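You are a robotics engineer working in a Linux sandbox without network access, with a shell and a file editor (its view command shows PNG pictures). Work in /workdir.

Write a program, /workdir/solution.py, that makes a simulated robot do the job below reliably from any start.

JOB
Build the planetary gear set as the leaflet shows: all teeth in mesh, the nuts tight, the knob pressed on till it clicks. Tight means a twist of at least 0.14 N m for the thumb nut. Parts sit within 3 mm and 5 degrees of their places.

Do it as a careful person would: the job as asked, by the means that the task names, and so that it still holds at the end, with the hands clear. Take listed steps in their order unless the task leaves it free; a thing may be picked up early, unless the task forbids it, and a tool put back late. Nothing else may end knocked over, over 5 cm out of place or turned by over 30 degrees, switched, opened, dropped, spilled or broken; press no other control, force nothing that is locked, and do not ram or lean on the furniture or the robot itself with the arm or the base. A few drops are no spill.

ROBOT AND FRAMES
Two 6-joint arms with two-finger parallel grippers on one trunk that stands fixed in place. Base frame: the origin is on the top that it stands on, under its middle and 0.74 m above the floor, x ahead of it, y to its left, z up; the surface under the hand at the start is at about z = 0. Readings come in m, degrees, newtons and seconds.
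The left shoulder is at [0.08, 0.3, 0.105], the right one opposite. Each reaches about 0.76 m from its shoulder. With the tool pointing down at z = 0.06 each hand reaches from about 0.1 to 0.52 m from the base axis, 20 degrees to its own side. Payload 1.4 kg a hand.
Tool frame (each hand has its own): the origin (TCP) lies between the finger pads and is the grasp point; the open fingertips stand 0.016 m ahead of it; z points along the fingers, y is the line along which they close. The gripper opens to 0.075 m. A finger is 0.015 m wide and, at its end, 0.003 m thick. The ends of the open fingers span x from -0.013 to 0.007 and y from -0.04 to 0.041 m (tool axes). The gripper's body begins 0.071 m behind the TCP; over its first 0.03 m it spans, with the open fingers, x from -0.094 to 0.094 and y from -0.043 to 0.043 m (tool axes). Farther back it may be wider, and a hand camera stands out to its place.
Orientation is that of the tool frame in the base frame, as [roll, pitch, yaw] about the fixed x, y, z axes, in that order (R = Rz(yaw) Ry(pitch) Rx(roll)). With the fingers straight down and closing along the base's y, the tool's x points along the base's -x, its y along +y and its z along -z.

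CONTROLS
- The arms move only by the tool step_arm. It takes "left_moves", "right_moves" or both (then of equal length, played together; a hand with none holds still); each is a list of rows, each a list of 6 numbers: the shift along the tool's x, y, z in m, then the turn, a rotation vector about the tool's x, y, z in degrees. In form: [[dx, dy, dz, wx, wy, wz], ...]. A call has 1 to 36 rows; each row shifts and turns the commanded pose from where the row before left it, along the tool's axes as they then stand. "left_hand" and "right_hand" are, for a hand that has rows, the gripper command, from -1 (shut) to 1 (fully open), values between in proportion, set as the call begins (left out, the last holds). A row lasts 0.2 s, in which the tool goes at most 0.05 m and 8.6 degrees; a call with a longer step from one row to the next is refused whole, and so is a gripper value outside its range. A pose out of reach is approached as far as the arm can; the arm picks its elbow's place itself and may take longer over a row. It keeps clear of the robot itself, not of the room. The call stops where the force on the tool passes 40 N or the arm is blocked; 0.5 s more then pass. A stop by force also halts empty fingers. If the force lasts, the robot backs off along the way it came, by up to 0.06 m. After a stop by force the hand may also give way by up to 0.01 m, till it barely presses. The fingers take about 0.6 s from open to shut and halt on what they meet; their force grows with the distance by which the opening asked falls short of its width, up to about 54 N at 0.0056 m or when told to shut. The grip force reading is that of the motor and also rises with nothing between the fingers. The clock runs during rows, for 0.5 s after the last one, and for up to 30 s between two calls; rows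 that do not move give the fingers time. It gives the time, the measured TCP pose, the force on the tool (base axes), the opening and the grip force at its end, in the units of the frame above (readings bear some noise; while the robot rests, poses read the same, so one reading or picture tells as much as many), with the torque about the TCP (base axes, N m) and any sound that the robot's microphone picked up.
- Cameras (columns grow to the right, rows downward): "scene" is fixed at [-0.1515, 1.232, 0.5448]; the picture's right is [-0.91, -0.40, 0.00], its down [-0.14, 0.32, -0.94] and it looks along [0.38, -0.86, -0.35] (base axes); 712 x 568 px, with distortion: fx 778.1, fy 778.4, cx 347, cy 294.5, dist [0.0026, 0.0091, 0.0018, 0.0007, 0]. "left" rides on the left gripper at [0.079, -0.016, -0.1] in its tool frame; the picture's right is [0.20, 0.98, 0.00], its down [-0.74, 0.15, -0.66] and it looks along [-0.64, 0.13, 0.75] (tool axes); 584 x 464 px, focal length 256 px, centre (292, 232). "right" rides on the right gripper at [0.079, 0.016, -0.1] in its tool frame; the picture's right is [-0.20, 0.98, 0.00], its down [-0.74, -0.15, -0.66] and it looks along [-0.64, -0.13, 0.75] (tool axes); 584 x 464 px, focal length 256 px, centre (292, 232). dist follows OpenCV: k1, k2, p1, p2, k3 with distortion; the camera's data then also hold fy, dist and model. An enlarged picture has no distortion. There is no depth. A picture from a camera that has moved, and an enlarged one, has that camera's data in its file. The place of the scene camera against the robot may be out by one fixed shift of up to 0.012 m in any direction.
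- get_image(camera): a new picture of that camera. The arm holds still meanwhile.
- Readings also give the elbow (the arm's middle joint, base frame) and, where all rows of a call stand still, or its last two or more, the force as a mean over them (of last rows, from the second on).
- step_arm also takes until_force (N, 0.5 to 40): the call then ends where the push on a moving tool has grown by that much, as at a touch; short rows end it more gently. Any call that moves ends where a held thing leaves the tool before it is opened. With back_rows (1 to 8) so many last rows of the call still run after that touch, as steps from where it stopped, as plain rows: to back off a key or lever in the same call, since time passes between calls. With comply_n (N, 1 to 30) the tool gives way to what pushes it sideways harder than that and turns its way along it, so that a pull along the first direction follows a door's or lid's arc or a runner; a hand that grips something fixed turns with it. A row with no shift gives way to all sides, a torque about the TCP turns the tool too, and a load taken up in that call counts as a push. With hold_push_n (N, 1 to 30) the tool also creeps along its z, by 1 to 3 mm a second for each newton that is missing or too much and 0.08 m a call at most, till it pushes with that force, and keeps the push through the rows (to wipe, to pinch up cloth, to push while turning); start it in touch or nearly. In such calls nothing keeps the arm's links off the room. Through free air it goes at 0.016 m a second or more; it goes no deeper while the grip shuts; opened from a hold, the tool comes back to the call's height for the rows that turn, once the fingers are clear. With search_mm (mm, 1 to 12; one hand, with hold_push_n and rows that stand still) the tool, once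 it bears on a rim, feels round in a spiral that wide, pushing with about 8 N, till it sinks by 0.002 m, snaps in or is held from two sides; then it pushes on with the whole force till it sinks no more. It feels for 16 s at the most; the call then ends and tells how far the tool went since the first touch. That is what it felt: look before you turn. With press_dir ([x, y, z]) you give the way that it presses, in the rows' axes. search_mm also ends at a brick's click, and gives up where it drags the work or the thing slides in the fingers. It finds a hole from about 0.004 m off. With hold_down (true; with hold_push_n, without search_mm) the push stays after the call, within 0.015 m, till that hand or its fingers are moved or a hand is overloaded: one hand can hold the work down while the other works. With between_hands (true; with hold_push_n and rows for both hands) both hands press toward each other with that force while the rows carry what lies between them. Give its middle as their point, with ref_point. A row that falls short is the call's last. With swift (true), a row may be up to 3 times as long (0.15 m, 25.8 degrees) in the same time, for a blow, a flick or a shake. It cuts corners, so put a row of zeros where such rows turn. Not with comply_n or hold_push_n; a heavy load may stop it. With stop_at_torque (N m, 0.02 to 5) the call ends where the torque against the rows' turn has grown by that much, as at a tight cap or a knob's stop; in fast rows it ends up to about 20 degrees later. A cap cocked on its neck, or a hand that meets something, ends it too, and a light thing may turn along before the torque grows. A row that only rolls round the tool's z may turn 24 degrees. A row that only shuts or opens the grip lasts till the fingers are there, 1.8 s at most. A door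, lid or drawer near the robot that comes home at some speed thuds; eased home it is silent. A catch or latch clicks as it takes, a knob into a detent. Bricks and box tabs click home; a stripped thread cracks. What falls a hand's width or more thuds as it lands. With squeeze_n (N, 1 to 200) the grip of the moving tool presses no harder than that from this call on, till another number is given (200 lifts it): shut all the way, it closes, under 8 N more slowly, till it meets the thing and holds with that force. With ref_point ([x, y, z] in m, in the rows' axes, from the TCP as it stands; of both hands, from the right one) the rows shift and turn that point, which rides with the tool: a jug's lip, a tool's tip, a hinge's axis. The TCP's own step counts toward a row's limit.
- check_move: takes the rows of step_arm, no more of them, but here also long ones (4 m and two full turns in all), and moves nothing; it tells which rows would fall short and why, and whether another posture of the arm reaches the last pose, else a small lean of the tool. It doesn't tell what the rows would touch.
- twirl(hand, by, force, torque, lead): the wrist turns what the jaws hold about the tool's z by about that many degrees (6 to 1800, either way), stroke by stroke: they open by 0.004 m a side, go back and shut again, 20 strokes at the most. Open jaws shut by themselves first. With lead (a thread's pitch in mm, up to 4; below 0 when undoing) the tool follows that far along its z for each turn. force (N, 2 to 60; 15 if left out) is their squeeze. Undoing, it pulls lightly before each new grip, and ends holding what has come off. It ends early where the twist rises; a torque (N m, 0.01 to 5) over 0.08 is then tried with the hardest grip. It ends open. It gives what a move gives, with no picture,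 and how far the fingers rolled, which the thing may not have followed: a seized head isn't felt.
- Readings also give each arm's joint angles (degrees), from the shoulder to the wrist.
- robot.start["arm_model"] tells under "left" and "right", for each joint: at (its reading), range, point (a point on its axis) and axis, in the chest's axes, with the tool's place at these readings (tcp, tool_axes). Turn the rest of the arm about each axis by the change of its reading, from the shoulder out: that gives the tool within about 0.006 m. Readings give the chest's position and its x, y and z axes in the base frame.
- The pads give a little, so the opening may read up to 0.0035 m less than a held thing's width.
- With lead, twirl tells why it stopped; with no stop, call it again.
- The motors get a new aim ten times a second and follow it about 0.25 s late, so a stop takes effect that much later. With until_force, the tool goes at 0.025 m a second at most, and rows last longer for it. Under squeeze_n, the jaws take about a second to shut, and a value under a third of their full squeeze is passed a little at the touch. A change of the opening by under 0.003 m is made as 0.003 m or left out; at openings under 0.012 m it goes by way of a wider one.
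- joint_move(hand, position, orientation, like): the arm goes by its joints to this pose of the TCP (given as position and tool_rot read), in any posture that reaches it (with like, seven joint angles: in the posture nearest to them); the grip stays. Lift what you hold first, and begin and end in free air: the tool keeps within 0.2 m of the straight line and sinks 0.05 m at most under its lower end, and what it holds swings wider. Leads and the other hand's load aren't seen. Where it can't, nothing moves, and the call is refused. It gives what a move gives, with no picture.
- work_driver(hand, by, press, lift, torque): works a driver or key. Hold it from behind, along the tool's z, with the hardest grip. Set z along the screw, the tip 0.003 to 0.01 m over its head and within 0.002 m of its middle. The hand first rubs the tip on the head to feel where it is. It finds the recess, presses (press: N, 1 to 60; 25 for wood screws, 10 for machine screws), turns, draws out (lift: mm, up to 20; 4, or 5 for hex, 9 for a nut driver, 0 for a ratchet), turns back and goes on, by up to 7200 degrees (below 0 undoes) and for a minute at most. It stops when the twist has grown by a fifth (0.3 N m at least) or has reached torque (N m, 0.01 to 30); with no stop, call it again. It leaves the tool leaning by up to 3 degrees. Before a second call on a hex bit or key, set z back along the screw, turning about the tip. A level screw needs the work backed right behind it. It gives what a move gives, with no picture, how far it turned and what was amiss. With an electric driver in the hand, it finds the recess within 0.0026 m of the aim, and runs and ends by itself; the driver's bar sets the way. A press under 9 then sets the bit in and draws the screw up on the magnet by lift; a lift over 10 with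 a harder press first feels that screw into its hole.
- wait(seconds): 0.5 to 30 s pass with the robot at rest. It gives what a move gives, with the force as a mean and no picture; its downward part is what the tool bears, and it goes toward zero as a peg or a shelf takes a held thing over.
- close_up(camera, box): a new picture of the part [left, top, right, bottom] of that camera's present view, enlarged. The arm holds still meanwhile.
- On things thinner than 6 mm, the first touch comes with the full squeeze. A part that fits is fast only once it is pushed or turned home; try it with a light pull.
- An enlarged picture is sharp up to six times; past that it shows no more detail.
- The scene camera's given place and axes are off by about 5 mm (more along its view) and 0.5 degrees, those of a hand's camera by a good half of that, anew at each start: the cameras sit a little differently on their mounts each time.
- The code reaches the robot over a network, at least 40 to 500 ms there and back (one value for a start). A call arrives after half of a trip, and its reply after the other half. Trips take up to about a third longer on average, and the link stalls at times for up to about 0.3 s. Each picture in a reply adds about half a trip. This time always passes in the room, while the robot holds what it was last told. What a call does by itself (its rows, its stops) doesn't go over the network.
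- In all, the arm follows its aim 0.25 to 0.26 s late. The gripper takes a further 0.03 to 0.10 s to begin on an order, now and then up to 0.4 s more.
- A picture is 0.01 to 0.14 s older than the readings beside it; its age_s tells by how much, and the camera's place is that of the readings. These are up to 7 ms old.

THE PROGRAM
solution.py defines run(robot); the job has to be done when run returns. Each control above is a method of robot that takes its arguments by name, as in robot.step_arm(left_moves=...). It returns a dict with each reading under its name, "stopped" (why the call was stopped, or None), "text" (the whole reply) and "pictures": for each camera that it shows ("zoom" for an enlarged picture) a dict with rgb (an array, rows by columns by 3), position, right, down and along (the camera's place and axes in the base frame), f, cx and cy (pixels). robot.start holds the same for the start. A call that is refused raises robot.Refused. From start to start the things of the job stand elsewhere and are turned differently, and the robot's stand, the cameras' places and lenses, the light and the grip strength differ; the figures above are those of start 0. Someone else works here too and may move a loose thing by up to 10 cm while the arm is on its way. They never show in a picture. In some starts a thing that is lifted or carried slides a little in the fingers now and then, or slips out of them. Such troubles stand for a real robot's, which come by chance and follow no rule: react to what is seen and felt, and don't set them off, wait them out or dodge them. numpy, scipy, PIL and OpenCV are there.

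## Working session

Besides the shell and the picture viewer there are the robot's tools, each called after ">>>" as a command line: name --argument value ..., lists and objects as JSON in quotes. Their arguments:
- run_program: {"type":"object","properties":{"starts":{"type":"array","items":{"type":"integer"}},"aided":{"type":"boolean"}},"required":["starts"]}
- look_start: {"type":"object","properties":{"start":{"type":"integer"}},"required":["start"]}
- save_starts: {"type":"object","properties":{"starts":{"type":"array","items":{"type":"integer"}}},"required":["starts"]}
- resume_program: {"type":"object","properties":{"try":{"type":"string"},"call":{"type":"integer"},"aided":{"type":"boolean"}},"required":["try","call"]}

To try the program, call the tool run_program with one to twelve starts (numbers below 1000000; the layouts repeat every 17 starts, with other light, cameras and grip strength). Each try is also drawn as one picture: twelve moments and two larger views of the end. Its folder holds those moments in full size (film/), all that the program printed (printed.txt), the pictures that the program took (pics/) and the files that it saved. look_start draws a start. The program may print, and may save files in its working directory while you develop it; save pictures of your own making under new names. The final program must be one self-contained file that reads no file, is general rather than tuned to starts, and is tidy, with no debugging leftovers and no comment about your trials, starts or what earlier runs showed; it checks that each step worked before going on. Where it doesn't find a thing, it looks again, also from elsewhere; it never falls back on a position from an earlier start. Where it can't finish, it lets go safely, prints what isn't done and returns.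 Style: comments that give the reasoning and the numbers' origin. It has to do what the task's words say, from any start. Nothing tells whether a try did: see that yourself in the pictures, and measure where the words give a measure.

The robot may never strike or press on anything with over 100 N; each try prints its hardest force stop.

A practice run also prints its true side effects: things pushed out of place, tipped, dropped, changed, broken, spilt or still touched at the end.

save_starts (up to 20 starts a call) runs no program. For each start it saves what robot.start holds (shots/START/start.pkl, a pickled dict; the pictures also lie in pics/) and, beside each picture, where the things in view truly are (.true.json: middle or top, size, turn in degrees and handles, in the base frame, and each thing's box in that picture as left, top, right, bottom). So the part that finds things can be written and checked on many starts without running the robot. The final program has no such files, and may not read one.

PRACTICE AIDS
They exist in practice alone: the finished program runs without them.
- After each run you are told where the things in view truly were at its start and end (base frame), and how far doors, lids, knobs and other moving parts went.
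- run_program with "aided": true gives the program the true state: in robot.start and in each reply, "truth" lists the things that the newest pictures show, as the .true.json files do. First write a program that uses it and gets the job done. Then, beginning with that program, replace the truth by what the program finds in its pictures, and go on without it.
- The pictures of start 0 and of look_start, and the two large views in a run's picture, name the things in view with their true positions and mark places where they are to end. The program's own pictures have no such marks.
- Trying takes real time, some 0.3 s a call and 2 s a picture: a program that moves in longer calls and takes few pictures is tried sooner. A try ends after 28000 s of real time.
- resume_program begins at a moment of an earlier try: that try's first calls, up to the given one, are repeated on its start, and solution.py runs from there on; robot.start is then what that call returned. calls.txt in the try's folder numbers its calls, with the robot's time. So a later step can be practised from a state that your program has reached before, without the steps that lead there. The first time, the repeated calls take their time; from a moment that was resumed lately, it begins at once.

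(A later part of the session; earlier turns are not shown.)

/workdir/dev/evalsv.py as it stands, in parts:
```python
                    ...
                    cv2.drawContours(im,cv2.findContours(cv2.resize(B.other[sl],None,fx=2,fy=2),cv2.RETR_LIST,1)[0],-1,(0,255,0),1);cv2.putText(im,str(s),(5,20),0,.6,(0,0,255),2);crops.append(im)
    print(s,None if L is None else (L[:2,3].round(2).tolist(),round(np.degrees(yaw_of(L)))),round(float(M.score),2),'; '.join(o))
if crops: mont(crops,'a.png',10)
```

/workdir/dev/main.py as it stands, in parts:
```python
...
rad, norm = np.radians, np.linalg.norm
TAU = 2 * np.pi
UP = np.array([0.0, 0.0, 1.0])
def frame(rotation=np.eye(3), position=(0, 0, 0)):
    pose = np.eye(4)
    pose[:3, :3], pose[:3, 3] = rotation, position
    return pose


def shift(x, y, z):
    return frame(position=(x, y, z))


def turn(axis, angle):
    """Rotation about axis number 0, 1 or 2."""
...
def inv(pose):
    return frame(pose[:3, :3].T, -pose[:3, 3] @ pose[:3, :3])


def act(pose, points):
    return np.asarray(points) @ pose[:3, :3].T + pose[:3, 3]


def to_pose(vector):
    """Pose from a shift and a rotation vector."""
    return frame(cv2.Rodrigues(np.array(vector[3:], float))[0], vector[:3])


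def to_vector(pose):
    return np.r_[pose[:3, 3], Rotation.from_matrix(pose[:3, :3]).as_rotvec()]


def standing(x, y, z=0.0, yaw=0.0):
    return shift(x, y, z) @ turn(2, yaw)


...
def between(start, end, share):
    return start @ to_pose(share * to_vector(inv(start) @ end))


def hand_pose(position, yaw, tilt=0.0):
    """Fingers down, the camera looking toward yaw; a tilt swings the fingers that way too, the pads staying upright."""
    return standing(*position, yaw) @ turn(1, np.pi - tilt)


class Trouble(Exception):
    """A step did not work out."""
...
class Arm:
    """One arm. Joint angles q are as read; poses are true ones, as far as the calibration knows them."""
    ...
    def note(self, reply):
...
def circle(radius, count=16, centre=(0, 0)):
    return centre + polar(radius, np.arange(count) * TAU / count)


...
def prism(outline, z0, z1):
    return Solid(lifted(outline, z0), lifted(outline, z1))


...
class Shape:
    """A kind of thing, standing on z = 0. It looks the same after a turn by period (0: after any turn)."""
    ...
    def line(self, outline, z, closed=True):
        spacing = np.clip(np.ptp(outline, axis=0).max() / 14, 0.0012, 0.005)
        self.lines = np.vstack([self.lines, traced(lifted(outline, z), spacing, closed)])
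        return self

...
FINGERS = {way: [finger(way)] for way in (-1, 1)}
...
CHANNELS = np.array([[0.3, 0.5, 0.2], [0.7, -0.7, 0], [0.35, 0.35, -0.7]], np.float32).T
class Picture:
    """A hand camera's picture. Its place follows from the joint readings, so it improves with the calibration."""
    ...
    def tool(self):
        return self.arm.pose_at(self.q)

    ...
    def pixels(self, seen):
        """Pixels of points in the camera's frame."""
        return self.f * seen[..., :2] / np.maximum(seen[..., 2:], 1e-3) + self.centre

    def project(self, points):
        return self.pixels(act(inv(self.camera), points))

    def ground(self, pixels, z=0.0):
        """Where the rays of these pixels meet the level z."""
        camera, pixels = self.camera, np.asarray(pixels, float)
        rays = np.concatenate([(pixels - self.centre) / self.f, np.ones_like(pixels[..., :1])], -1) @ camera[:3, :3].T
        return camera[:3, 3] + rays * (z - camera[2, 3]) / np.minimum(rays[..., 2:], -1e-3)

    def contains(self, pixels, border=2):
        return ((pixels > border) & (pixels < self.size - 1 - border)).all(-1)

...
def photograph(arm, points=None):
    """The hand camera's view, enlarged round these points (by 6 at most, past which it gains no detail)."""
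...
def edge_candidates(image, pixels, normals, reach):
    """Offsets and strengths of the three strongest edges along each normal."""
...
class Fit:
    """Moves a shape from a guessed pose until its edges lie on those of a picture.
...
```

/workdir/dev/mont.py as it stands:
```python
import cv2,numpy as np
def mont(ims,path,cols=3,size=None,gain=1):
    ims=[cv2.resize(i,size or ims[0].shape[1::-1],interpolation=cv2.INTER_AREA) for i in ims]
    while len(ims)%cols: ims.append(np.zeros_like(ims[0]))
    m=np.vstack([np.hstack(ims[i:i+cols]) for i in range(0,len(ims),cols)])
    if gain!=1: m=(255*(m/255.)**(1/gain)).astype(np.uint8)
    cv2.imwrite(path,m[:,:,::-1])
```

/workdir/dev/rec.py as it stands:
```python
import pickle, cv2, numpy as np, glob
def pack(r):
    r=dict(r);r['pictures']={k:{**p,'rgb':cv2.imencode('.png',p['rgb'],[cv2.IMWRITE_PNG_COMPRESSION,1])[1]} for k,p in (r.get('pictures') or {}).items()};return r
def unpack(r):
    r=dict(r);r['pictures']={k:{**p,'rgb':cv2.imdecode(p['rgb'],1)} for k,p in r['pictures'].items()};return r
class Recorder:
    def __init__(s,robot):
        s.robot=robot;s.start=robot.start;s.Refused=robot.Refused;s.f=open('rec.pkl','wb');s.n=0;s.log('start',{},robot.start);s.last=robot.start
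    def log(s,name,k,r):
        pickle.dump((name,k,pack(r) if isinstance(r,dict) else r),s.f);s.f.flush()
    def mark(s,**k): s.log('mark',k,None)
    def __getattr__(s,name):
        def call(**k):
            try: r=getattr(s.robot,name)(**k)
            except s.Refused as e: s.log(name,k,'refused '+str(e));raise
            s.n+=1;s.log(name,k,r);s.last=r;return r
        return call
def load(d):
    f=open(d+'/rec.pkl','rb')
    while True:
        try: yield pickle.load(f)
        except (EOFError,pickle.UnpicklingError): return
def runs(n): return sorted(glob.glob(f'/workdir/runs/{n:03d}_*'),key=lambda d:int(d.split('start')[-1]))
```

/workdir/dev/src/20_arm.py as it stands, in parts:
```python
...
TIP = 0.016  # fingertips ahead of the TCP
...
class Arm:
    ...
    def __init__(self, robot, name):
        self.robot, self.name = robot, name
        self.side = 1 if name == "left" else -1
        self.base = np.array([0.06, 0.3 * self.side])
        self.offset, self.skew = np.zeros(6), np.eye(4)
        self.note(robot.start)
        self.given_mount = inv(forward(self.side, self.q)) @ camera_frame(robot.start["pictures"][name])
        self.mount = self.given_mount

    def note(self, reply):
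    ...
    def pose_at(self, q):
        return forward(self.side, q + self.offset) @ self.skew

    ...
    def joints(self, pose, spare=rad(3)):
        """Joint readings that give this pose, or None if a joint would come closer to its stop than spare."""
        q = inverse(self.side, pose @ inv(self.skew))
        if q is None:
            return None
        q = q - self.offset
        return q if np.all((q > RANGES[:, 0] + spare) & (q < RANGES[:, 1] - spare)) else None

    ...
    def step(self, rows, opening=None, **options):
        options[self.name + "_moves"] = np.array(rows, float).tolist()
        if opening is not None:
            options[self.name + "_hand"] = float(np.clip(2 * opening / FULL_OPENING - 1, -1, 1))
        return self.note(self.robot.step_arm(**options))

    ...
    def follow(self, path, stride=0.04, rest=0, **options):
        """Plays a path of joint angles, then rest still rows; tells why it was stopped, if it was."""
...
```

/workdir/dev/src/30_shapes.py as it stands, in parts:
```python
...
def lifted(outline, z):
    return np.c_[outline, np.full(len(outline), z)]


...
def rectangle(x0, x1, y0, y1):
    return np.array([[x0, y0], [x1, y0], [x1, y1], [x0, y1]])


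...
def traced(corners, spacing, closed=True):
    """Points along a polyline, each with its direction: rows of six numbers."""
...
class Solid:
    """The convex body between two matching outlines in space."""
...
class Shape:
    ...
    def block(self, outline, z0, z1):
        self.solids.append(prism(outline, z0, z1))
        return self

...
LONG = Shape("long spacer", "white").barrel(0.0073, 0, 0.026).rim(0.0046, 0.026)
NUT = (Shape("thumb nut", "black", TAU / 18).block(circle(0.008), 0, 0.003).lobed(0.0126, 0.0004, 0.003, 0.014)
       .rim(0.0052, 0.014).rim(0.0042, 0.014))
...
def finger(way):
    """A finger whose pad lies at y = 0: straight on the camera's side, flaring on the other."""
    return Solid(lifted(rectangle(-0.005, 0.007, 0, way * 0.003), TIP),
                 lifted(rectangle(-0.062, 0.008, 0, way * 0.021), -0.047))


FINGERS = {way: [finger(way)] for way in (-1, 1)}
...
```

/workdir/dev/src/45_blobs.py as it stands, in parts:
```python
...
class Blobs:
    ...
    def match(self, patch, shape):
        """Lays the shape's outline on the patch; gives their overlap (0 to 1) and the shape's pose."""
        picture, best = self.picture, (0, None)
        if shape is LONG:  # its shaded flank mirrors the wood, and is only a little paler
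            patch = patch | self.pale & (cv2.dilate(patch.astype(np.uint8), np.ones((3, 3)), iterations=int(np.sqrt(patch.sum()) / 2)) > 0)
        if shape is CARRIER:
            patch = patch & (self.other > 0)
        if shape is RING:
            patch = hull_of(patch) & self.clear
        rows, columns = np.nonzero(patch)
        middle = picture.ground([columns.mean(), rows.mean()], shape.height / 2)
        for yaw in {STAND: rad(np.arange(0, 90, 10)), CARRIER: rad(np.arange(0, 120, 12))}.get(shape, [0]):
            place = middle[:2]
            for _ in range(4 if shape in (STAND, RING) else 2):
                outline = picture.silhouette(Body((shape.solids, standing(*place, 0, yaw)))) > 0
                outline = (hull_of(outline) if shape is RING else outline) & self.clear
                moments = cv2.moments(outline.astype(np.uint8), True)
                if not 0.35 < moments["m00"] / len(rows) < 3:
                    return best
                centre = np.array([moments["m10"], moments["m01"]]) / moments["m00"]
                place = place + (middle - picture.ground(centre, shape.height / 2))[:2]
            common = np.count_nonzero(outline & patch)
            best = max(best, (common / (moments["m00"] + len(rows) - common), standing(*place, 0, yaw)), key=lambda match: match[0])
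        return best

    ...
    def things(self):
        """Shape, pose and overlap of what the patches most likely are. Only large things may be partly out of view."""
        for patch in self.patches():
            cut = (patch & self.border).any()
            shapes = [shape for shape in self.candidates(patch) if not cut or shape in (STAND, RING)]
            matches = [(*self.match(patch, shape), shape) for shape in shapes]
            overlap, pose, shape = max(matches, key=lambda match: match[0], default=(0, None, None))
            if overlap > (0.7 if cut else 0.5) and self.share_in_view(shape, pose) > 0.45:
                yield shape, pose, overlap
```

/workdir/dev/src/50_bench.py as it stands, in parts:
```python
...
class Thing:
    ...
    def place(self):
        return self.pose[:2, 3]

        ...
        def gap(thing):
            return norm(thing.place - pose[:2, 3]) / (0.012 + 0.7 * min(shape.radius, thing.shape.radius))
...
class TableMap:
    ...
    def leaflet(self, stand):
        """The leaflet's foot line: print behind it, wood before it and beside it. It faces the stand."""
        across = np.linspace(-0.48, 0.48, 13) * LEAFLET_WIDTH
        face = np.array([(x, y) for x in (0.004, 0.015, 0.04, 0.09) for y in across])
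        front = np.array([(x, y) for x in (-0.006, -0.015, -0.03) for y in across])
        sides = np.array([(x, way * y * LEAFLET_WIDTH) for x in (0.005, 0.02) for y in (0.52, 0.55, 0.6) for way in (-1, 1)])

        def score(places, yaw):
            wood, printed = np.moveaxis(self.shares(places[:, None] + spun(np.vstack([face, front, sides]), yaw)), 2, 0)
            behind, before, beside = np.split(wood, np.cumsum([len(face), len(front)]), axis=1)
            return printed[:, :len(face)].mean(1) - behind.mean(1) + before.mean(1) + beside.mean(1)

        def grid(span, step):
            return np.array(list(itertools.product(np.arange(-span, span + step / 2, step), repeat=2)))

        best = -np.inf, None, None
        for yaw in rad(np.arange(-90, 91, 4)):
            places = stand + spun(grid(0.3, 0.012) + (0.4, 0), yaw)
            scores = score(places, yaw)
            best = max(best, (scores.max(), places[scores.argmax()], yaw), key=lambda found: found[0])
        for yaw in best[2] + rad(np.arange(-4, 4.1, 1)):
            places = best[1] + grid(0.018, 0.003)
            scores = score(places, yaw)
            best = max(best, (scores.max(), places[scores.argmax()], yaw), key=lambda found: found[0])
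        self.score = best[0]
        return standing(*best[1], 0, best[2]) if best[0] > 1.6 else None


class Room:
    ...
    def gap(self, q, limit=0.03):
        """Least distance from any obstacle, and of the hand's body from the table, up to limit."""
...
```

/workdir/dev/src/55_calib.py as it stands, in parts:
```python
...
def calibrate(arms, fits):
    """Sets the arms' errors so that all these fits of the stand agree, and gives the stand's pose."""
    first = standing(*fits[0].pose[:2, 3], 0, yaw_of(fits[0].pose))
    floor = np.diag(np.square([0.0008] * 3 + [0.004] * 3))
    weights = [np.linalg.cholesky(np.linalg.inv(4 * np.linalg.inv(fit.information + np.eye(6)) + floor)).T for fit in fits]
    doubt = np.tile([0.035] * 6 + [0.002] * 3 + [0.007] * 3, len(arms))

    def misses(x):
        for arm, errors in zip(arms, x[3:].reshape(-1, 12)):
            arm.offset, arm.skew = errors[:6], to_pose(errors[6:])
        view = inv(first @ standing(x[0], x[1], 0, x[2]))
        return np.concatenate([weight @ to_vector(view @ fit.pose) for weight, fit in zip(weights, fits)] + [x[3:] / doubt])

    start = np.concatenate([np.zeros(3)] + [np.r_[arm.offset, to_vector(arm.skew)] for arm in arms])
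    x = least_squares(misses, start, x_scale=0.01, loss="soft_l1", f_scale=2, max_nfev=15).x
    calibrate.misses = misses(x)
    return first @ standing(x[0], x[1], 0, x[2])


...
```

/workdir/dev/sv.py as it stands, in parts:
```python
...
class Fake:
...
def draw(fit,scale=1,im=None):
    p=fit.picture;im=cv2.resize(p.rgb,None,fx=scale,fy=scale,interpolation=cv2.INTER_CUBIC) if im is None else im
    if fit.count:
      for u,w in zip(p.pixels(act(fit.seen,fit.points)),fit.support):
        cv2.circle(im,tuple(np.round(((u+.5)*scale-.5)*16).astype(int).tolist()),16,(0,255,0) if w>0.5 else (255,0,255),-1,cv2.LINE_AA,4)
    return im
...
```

View /workdir/dev/a.png

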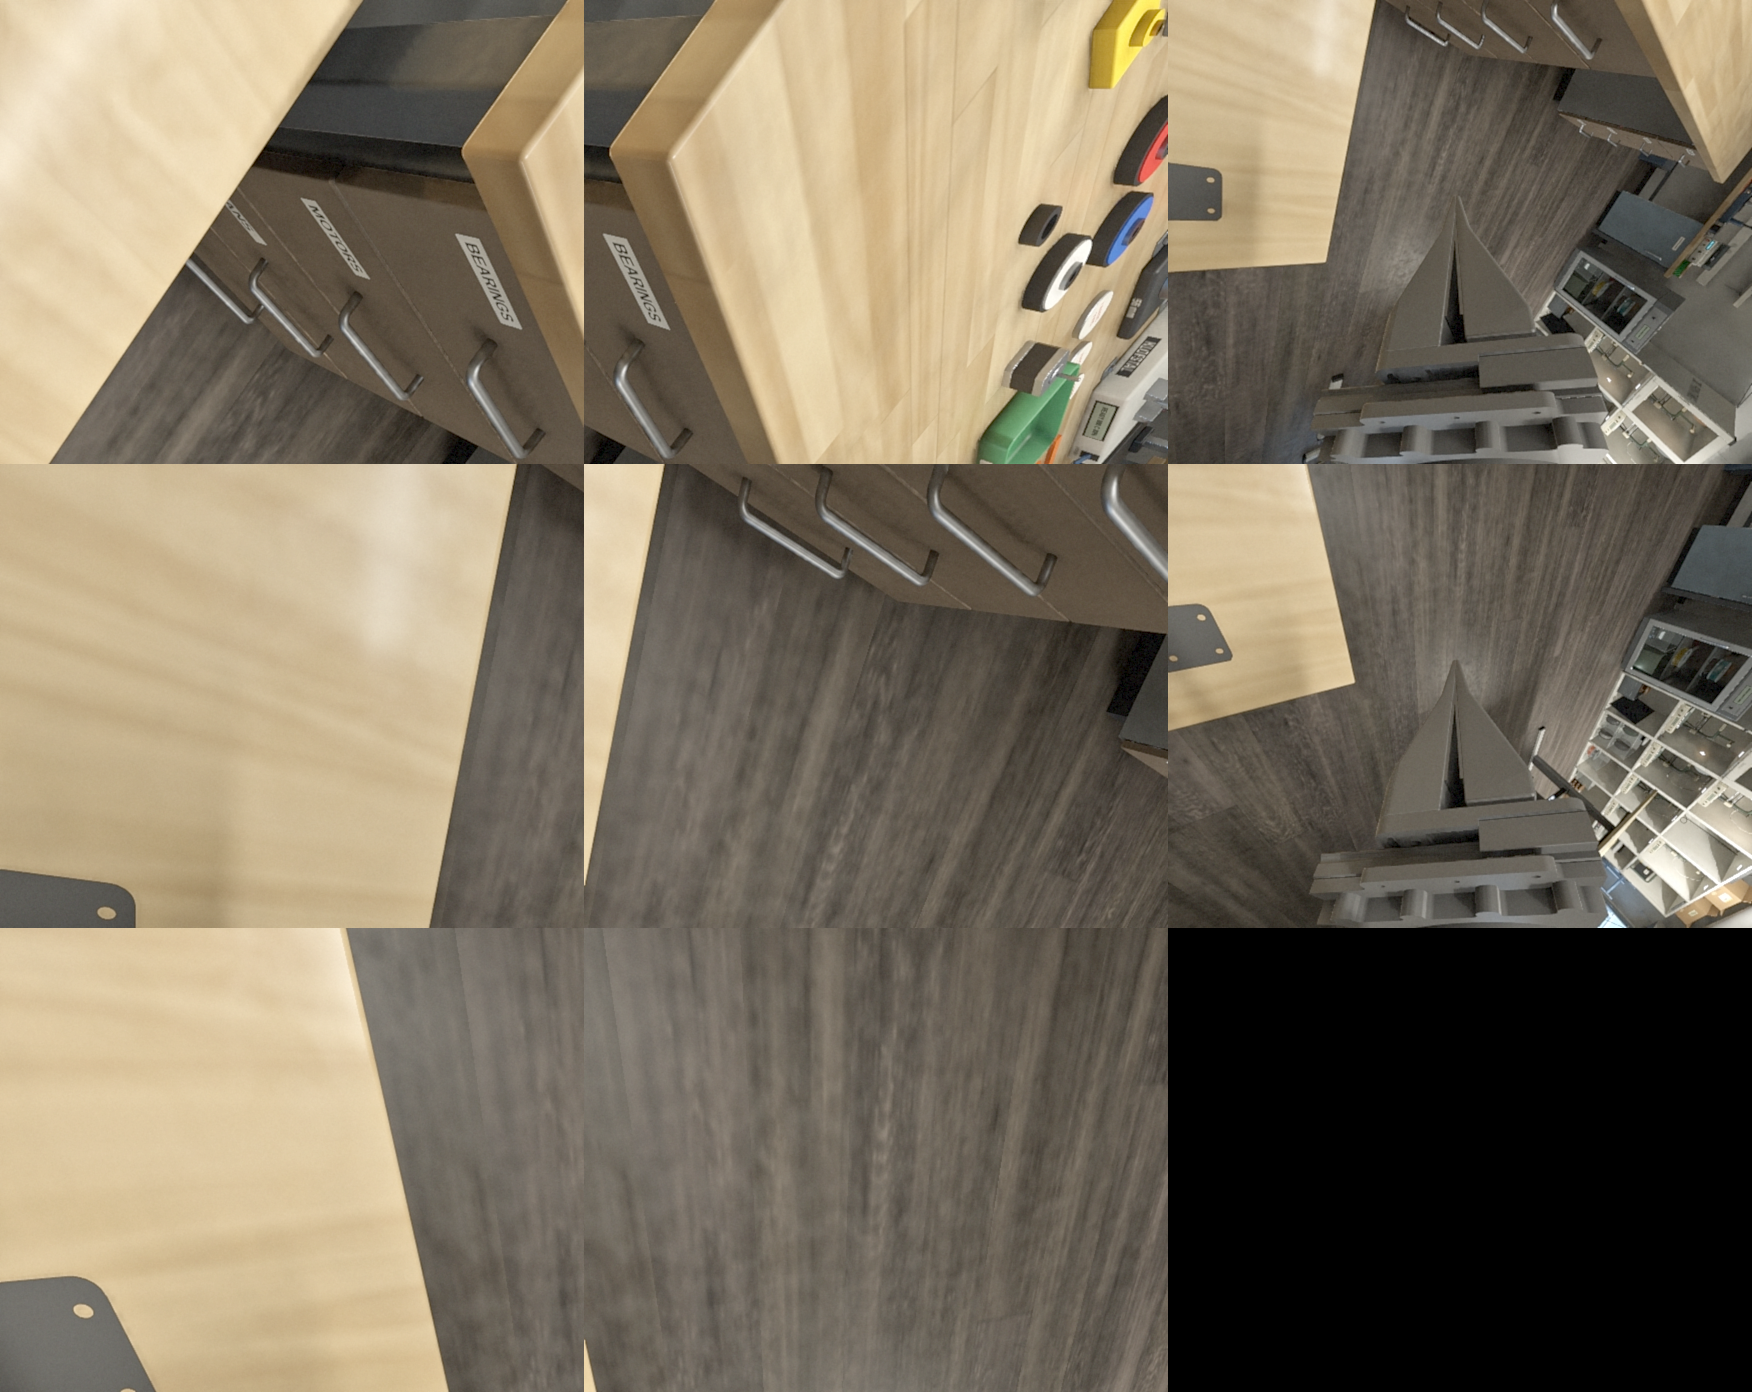

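```bash
cd /workdir/dev; cat > t.py <<'E'
from sv import *
ims=[]
for d in runs(11):
    on=False
    for n,k,r in load(d):
        if n=='start': arms={a:Arm(Fake(unpack(r)),a) for a in('left','right')}
        if n=='mark': on=k['what']=='fingers';a=arms[k['arm']]
        if n=='step_arm' and on: a.note(r)
        if n=='close_up' and on and a.width>0.05:
            p=Picture(a,unpack(r)['pictures']['zoom']);im=cv2.resize((255*(p.rgb/255)**.6).astype(np.uint8),None,fx=1.5,fy=1.5,interpolation=cv2.INTER_CUBIC)
            for way in(-1,1):
                c=p.project(act(p.tool@shift(0,way*a.width/2,0),FINGERS[way][0].corners))*1.5
                for i in range(4):
                    for u,v in((i,(i+1)%4),(i,i+4)): cv2.line(im,tuple(c[u].astype(int).tolist()),tuple(c[v].astype(int).tolist()),(0,255,0),1)
            ims.append(im);print(a.width)
mont(ims,'a.png',2)
E
python3 t.py
```

```text
0.075
0.075
0.0751
0.0751
```

View /workdir/dev/a.png

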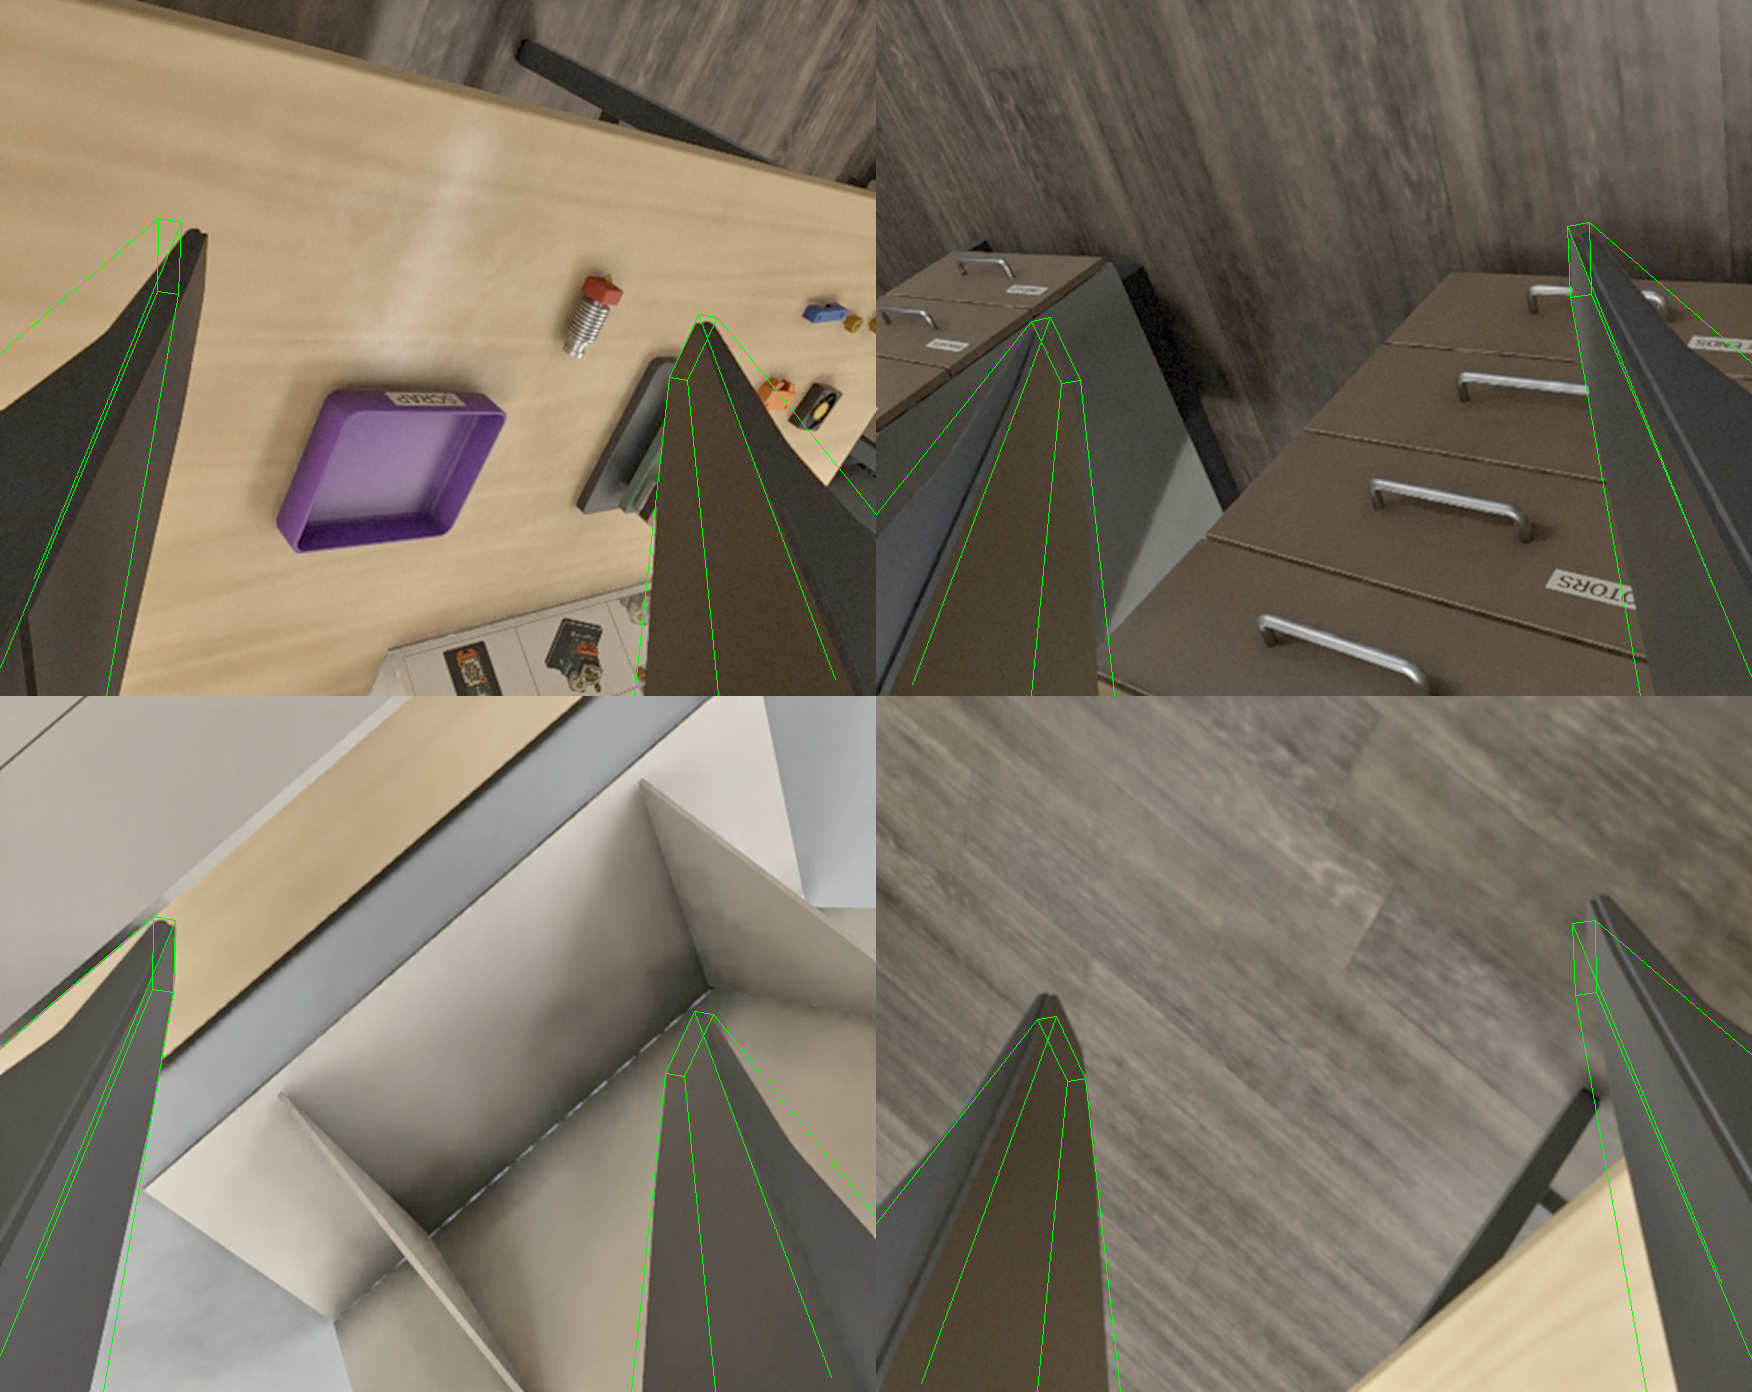

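```bash
cd /workdir/dev; cat > t.py <<'E'
from sv import *
import glob
obs=[]
for d in runs(11):
    on=False
    for n,k,r in load(d):
        if n=='start': arms={a:Arm(Fake(unpack(r)),a) for a in('left','right')}
        if n=='mark': on=k['what']=='fingers';a=arms[k['arm']]
        if n=='step_arm' and on: a.note(r)
        if n=='close_up' and on and a.width>0.05: obs.append(Picture(a,unpack(r)['pictures']['zoom']))
for f in sorted(glob.glob('/workdir/shots/*/start.pkl')):
    st=pickle.load(open(f,'rb'))
    for n in('left','right'):
        a=Arm(Fake(st),n);obs.append(Picture(a,st['pictures'][n]))
def segs(p,w):
    XF,sl,XN,t0,t1,XN1=p;o=[]
    for way in(-1,1):
        y=way*w/2
        o+=[([XF-sl*.003,y,.013],[XF-sl*.045,y,.016-.045],14),([XF+.002,y,.016],[XN-.002,y,.016],8),([XN,y+way*t0,.014],[XN1,y+way*t1,-.004],12)]
    return o
def lines(p,w):
    L=[]
    for a,b,n in segs(p,w):
        a,b=np.array(a),np.array(b);L.append(np.c_[a+np.outer(np.linspace(0,1,n),b-a),np.tile((b-a)/norm(b-a),(n,1))])
    return np.vstack(L)
P=np.array([-.005,.9,.007,.003,.006,.007])
doubt=[.003]*3+[.001]*3
for it in range(4):
    fits=[];M=[]
    for pic in obs:
        sh=Shape('j','k');sh.lines=lines(P,pic.width);sh.solids=[prism(circle(.001),-.2,-.199)]
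        f=Fit(pic,sh,pic.tool,doubt,None,search=0.006,reach=.004);f=Fit(pic,sh,f.pose,doubt,None)
        if f.quality<.6: continue
        L=sh.lines;u=pic.pixels(act(f.seen,L[:,:3]));al=pic.pixels(act(f.seen,L[:,:3]+1e-4*L[:,3:]))-u;nn=al[:,::-1]*[1,-1]/norm(al,axis=1)[:,None]
        im=cv2.GaussianBlur(pic.rgb.astype(np.float32),(0,0),.8)@CHANNELS
        o,s=edge_candidates(im,u,nn,3 if pic.f<300 else 6);fits.append(f);M.append((u+nn*o[:,:1],nn,(s[:,0]>2.5)&pic.contains(u)))
    def res(x):
        R=[]
        for f,(u,nn,ok),v in zip(fits,M,x[6:].reshape(-1,6)):
            pic=f.picture;R.append((((pic.pixels(act(inv(pic.arm.mount)@to_pose(v),lines(x[:6],pic.width)[:,:3]))-u)*nn).sum(1)/.4)[ok]);R.append(v/([.0025]*3+[.006]*3))
        return np.concatenate(R)
    x0=np.concatenate([P]+[to_vector(f.picture.arm.mount@f.seen) for f in fits])
    if it==0 or 1:
        import scipy.sparse as sp
        rows=np.concatenate([np.full(ok.sum()+6,i) for i,(u,nn,ok) in enumerate(M)])
        S=sp.lil_matrix((len(rows),len(x0)));S[:,:6]=1
        for i in range(len(fits)): S[rows==i,6+6*i:12+6*i]=1
    r=least_squares(res,x0,loss='soft_l1',x_scale='jac',jac_sparsity=S,max_nfev=15);P=r.x[:6];V=r.x[6:].reshape(-1,6)
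    print(len(fits),len(obs),(P*[1e3,1,1e3,1e3,1e3,1e3]).round(2),np.median(np.abs(r.fun))*.4,(V.mean(0)*1e3).round(1),(V.std(0)*1e3).round(1),np.mean([f.quality for f in fits]))
mont([draw(f,1.5) for f in fits[:4]],'a.png',2,gain=1.5)
E
time python3 t.py
```

```text
44 46 [-6.24  0.68  7.38  2.24  4.62  8.37] 0.08858038642161557 [-0.1  0.3 -0.4 -1.2  0.2  0.2] [ 2.7  1.8  3.1 11.1  4.2  4. ] 0.8484965283767466
44 46 [-6.01  0.7   7.6   2.24  4.61  8.65] 0.09946579931230867 [ 0.   0.5 -1.  -1.3  0.   0.8] [ 2.4  1.8  2.8 11.7  2.4  3. ] 0.9782146329606222
44 46 [-6.09  0.69  7.6   2.24  4.59  8.67] 0.09658947035931564 [ 0.   0.5 -1.  -1.2  0.   0.9] [ 2.4  1.8  2.8 11.8  2.3  3. ] 0.9785893696321505
44 46 [-6.07  0.69  7.6   2.25  4.58  8.69] 0.0971857587977687 [ 0.   0.5 -1.  -1.3  0.   0.8] [ 2.4  1.8  2.8 11.8  2.4  3. ] 0.97825514503322
real	0m13.368s
user	0m12.098s
sys	0m1.337s
```

View /workdir/dev/a.png

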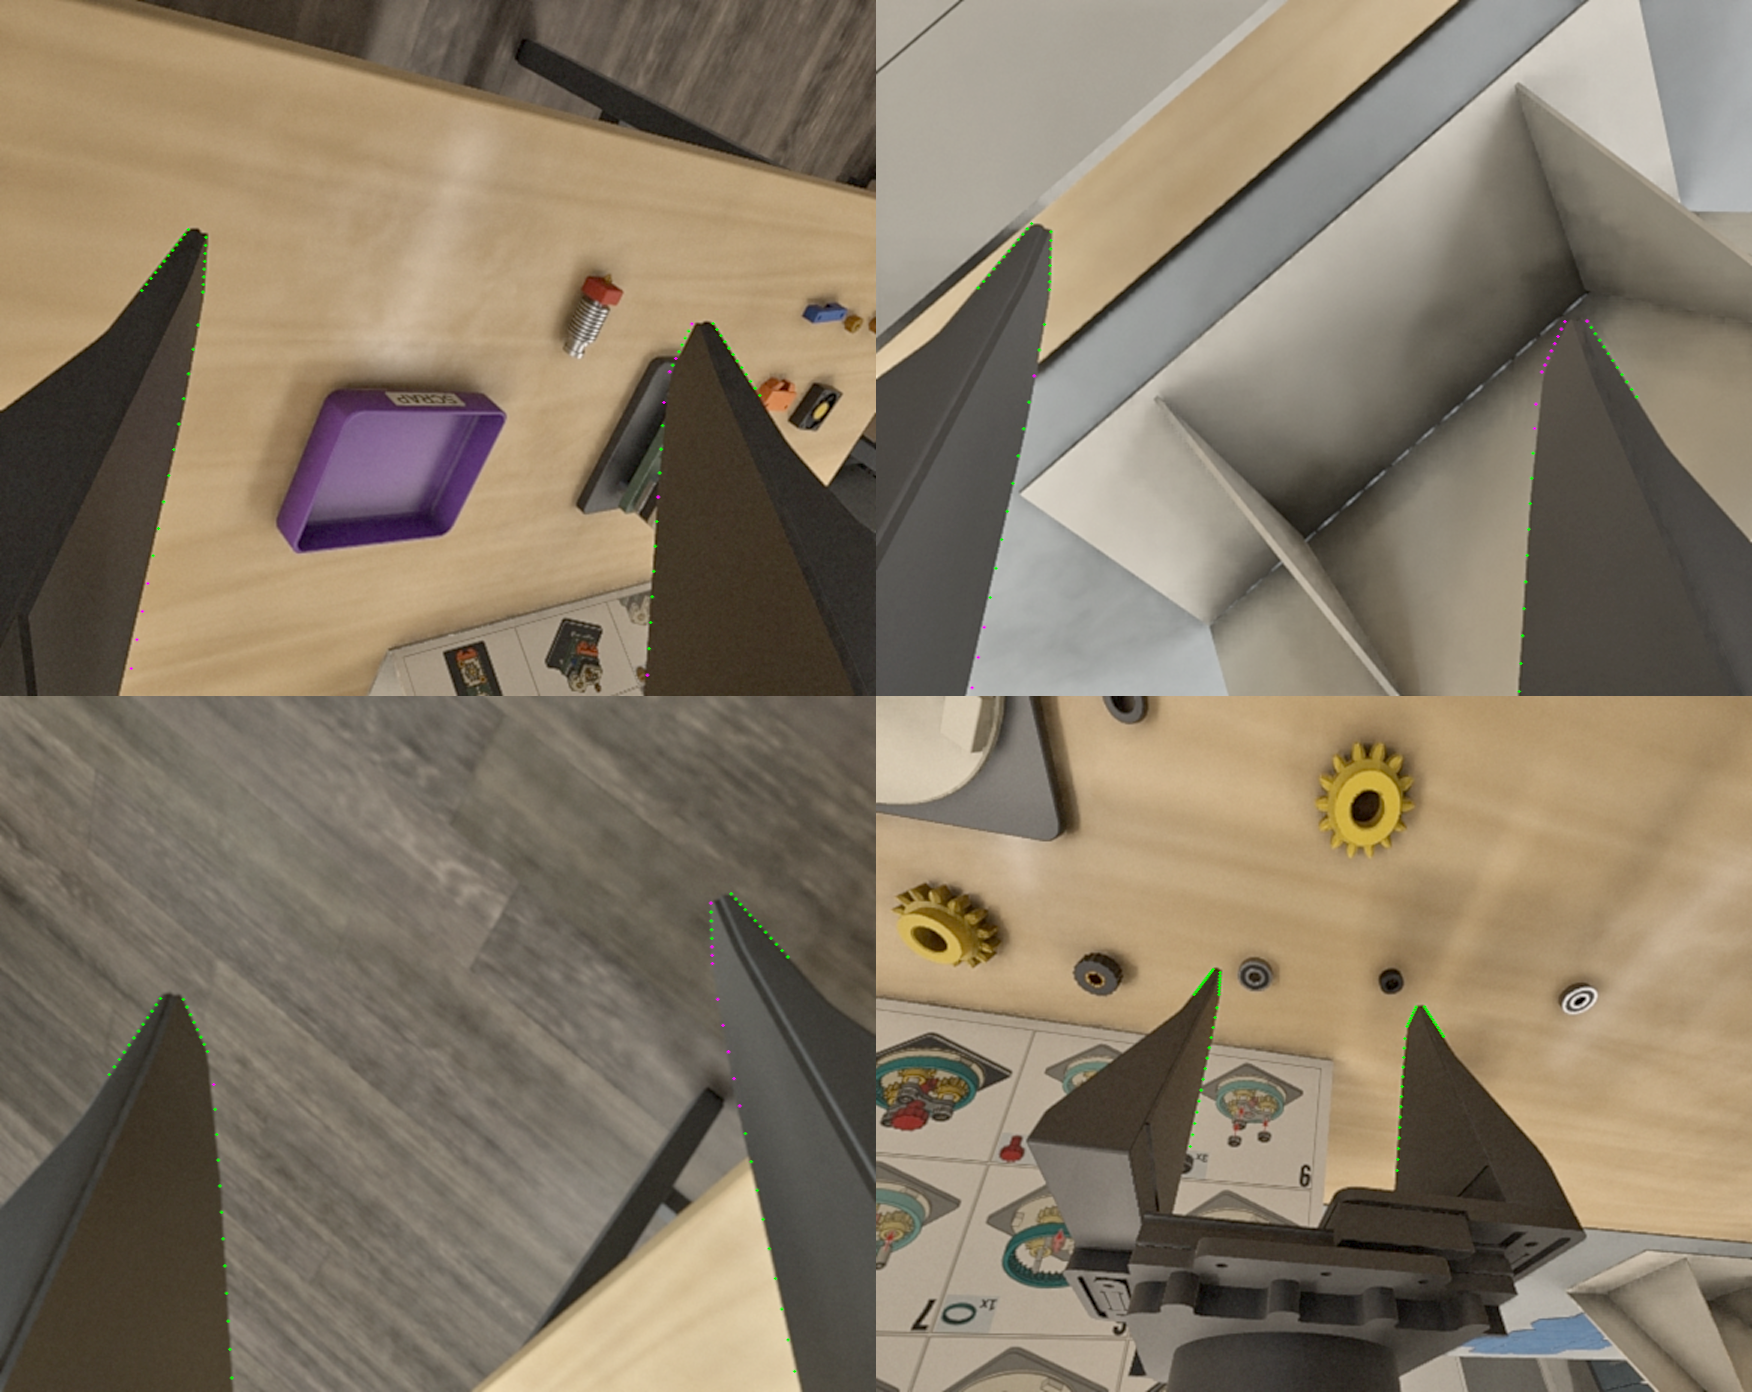

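```bash
cd /workdir/dev; python3 - <<'E'
import re
p='src/30_shapes.py';s=open(p).read()
s=s.replace('''    return Solid(lifted(rectangle(-0.005, 0.007, 0, way * 0.003), TIP),
                 lifted(rectangle(-0.062, 0.008, 0, way * 0.021), -0.047))

''','''    return Solid(lifted(rectangle(-0.006, 0.0075, 0, way * 0.0025), TIP),
                 lifted(rectangle(-0.055, 0.010, 0, way * 0.021), -0.047))


def jaws_shape(width):
    """The outline of the open fingers' ends, as their camera sees it."""
    shape = Shape("fingers", "black").block(circle(0.001), -0.2, -0.199)
    for way in (-1, 1):
        y = way * width / 2
        for ends in ([(-0.0082, y, 0.013), (-0.0303, y, -0.019)], [(-0.004, y, TIP), (0.0056, y, TIP)],
                     [(0.0076, y + way * 0.00225, 0.014), (0.0087, y + way * 0.0046, -0.004)]):
            shape.lines = np.vstack([shape.lines, traced(ends, 0.0012, False)])
    return shape

''')
open(p,'w').write(s)
p='src/55_calib.py';s=open(p).read()
s=s.replace("    calibrate.misses = misses(x)\n","    misses(x)\n")
s+='''

def measure_mount(arm):
    """Finds the open fingertips in their own camera, which sits some millimetres off its given place."""
    shape, doubt = jaws_shape(arm.width), [0.003] * 3 + [0.001] * 3
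    picture = photograph(arm, act(arm.pose, rectangle_corners(shape.lines[:, :3], 0.008)))
    fit = Fit(picture, shape, picture.tool, doubt, None, search=0.008, reach=0.004)
    fit = Fit(picture, shape, fit.pose, doubt, None)
    if fit.quality > arm.mount_quality:
        # The camera stays where the calibration has it; it is the tool that moves.
        arm.skew, arm.mount, arm.mount_quality = arm.skew @ arm.mount @ fit.seen, inv(fit.seen), fit.quality


def telling_views(arm, room, stand, count):
    """Joint angles for views of the stand, each picked for what it adds to the knowledge of the arm's errors."""
    sight = np.array([0, -0.45, 1]) / np.hypot(0.45, 1)  # the part of the picture above the fingertips
    views, chance = [], np.random.default_rng(0)
    for _ in range(1500):
        rotation = hand_pose((0, 0, 0), chance.uniform(0, TAU), chance.uniform(-0.3, 0.6)) @ turn(0, chance.uniform(-0.5, 0.5))
        distance = chance.uniform(0.2, 0.45)
        pose = frame(position=stand[:3, 3] + 0.03 * UP - act(rotation @ arm.mount, distance * sight)) @ rotation
        q = arm.joints(pose, rad(8))
        if q is not None and pose[2, 3] > 0.13 and len(views) < 120 and room.gap(q, 0.04) >= 0.04:
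            seen = inv(stand) @ arm.pose_at(q)
            nudged = [arm.pose_at(q + 1e-4 * unit) for unit in np.eye(6)]
            nudged += [arm.pose_at(q) @ to_pose(1e-4 * unit) for unit in np.eye(6)]
            nudged += [standing(*1e-4 * unit) @ arm.pose_at(q) for unit in np.eye(4)[[0, 1, 3]]]
            slopes = np.array([to_vector(inv(stand) @ other @ inv(seen)) for other in nudged]).T / 1e-4
            views.append((q, slopes / np.array([0.0008] * 3 + [0.004] * 3)[:, None] * min(1, 0.27 / distance)))
    known, picked = np.diag(1 / np.square([0.035] * 6 + [0.002] * 3 + [0.007] * 3 + [0.1] * 3)), []
    while views and len(picked) < count:
        q, slopes = views.pop(int(np.argmax([np.linalg.slogdet(known + slopes.T @ slopes)[1] for _, slopes in views])))
        known += slopes.T @ slopes
        picked.append(q)
    return sorted(picked, key=lambda q: q[5])
'''
s=s.replace("rectangle_corners(shape.lines[:, :3], 0.008)","shape.lines[:, :3] * (1.5, 1.25, 1.5)")
open(p,'w').write(s)
p='src/20_arm.py';s=open(p).read()
s=s.replace("        self.mount = self.given_mount\n","        self.mount, self.mount_quality = self.given_mount, 0.5\n")
s+='''
    def line_to(self, pose):
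        """Joint angles along the straight way from here to a pose."""
        start = self.pose
        count = 1 + int(norm(pose[:3, 3] - start[:3, 3]) / 0.015 + norm(to_vector(inv(start) @ pose)[3:]) / 0.1)
        path = [self.joints(between(start, pose, (k + 1) / count), 0) for k in range(count)]
        if any(q is None for q in path):
            raise Trouble("the %s arm can't reach" % self.name)
        return path

    def glide(self, pose, stride=0.015, rest=1, **options):
        return self.follow(self.line_to(pose), stride, rest, **options)

    def settle(self, pose, sideways=0.0004, upward=0.0007, tries=5):
        """The joints' friction leaves the hand a little off its aim: the rest is commanded until it is there."""
        for _ in range(tries):
            miss = pose[:3, 3] - self.pose[:3, 3]
            if norm(miss[:2]) < sideways and abs(miss[2]) < upward and norm(to_vector(inv(pose) @ self.pose)[3:]) < rad(0.7):
                return
            self.glide(pose)

    def grip(self, opening, rows=3, **options):
        return self.step(np.zeros((rows, 6)), opening, **options)
'''
open(p,'w').write(s)
p='src/50_bench.py';s=open(p).read()
s=s.replace("        self.score = best[0]\n","")
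open(p,'w').write(s)
p='src/45_blobs.py';s=open(p).read()
s=s.replace('''        if shape is LONG:  # its shaded flank mirrors the wood, and is only a little paler
            patch = patch | self.pale & (cv2.dilate(patch.astype(np.uint8), np.ones((3, 3)), iterations=int(np.sqrt(patch.sum()) / 2)) > 0)
''','')
s=s.replace('''            matches = [(*self.match(patch, shape), shape) for shape in shapes]
''','''            matches = [(*self.match(patch, shape), shape) for shape in shapes]
            if LONG in shapes:  # its flank mirrors the wood: it may show as only a little paler, or not at all
                near = cv2.dilate(patch.astype(np.uint8), np.ones((3, 3)), iterations=int(np.sqrt(patch.sum()) / 2)) > 0
                matches.append((*self.match(patch | self.pale & near, LONG), LONG))
                if np.percentile(self.colours[patch][:, 2], 60) > 0:
                    matches.append((*self.match(patch, LONG_TOP), LONG))
''')
s=s.replace("middle = picture.ground([columns.mean(), rows.mean()], shape.height / 2)","level = np.vstack([solid.corners for solid in shape.solids])[:, 2].min() / 2 + shape.height / 2\n        middle = picture.ground([columns.mean(), rows.mean()], level)")
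s=s.replace("picture.ground(centre, shape.height / 2)","picture.ground(centre, level)")
open(p,'w').write(s)
p='src/30_shapes.py';s=open(p).read()
s=s.replace('NUT = (Shape(','LONG_TOP = Shape("long spacer", "white").block(circle(0.0075), 0.025, 0.026)\nNUT = (Shape(')
open(p,'w').write(s)
E
sed -i 's/,round(float(M.score),2)//' evalsv.py; sh build.sh; time python3 evalsv.py
```

```text
0 ([0.52, 0.12], 0) 
1 ([0.58, -0.18], 42) long  [3.41, 2.59, 0.34, 0.14, 0.01] miss1
2 ([0.65, -0.31], 51) short [2.56, 2.45, 1.35, 0.4, 0.38, 0.12, 0.08] miss0; plane [3.14, 2.07, 1.2, 0.05, 0.03] miss1
3 ([0.53, -0.31], 1) 
4 ([0.47, -0.02], 42) beari [5.12, 2.26, 0.16] miss1
5 ([0.55, -0.11], 42) 
6 ([0.5, -0.13], 40) 
7 ([0.53, 0.14], 0) 
8 ([0.6, -0.15], 49) short [3.81, 3.4, 1.64, 0.44, 0.23, 0.21, 0.13] miss0; knob [3.09, 0.97] miss0
9 ([0.47, -0.18], 47) beari [3.77, 3.51, 3.25, 1.85, 0.27, 0.1] miss0
10 ([0.44, -0.11], 46) short [6.88, 1.66, 0.78, 0.76] miss1; long  [3.48, 1.51, 0.7, 0.48] miss0; knob [2.24, 0.91] miss0
11 ([0.5, 0.19], -4) 
12 ([0.56, -0.12], 38) 
13 ([0.57, -0.09], 44) carri [0.37] miss1
14 ([0.51, 0.07], -6) 
15 ([0.58, -0.15], 42) 
16 ([0.53, 0.09], -2) 
real	1m16.661s
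user	1m17.183s
sys	0m0.898s
```

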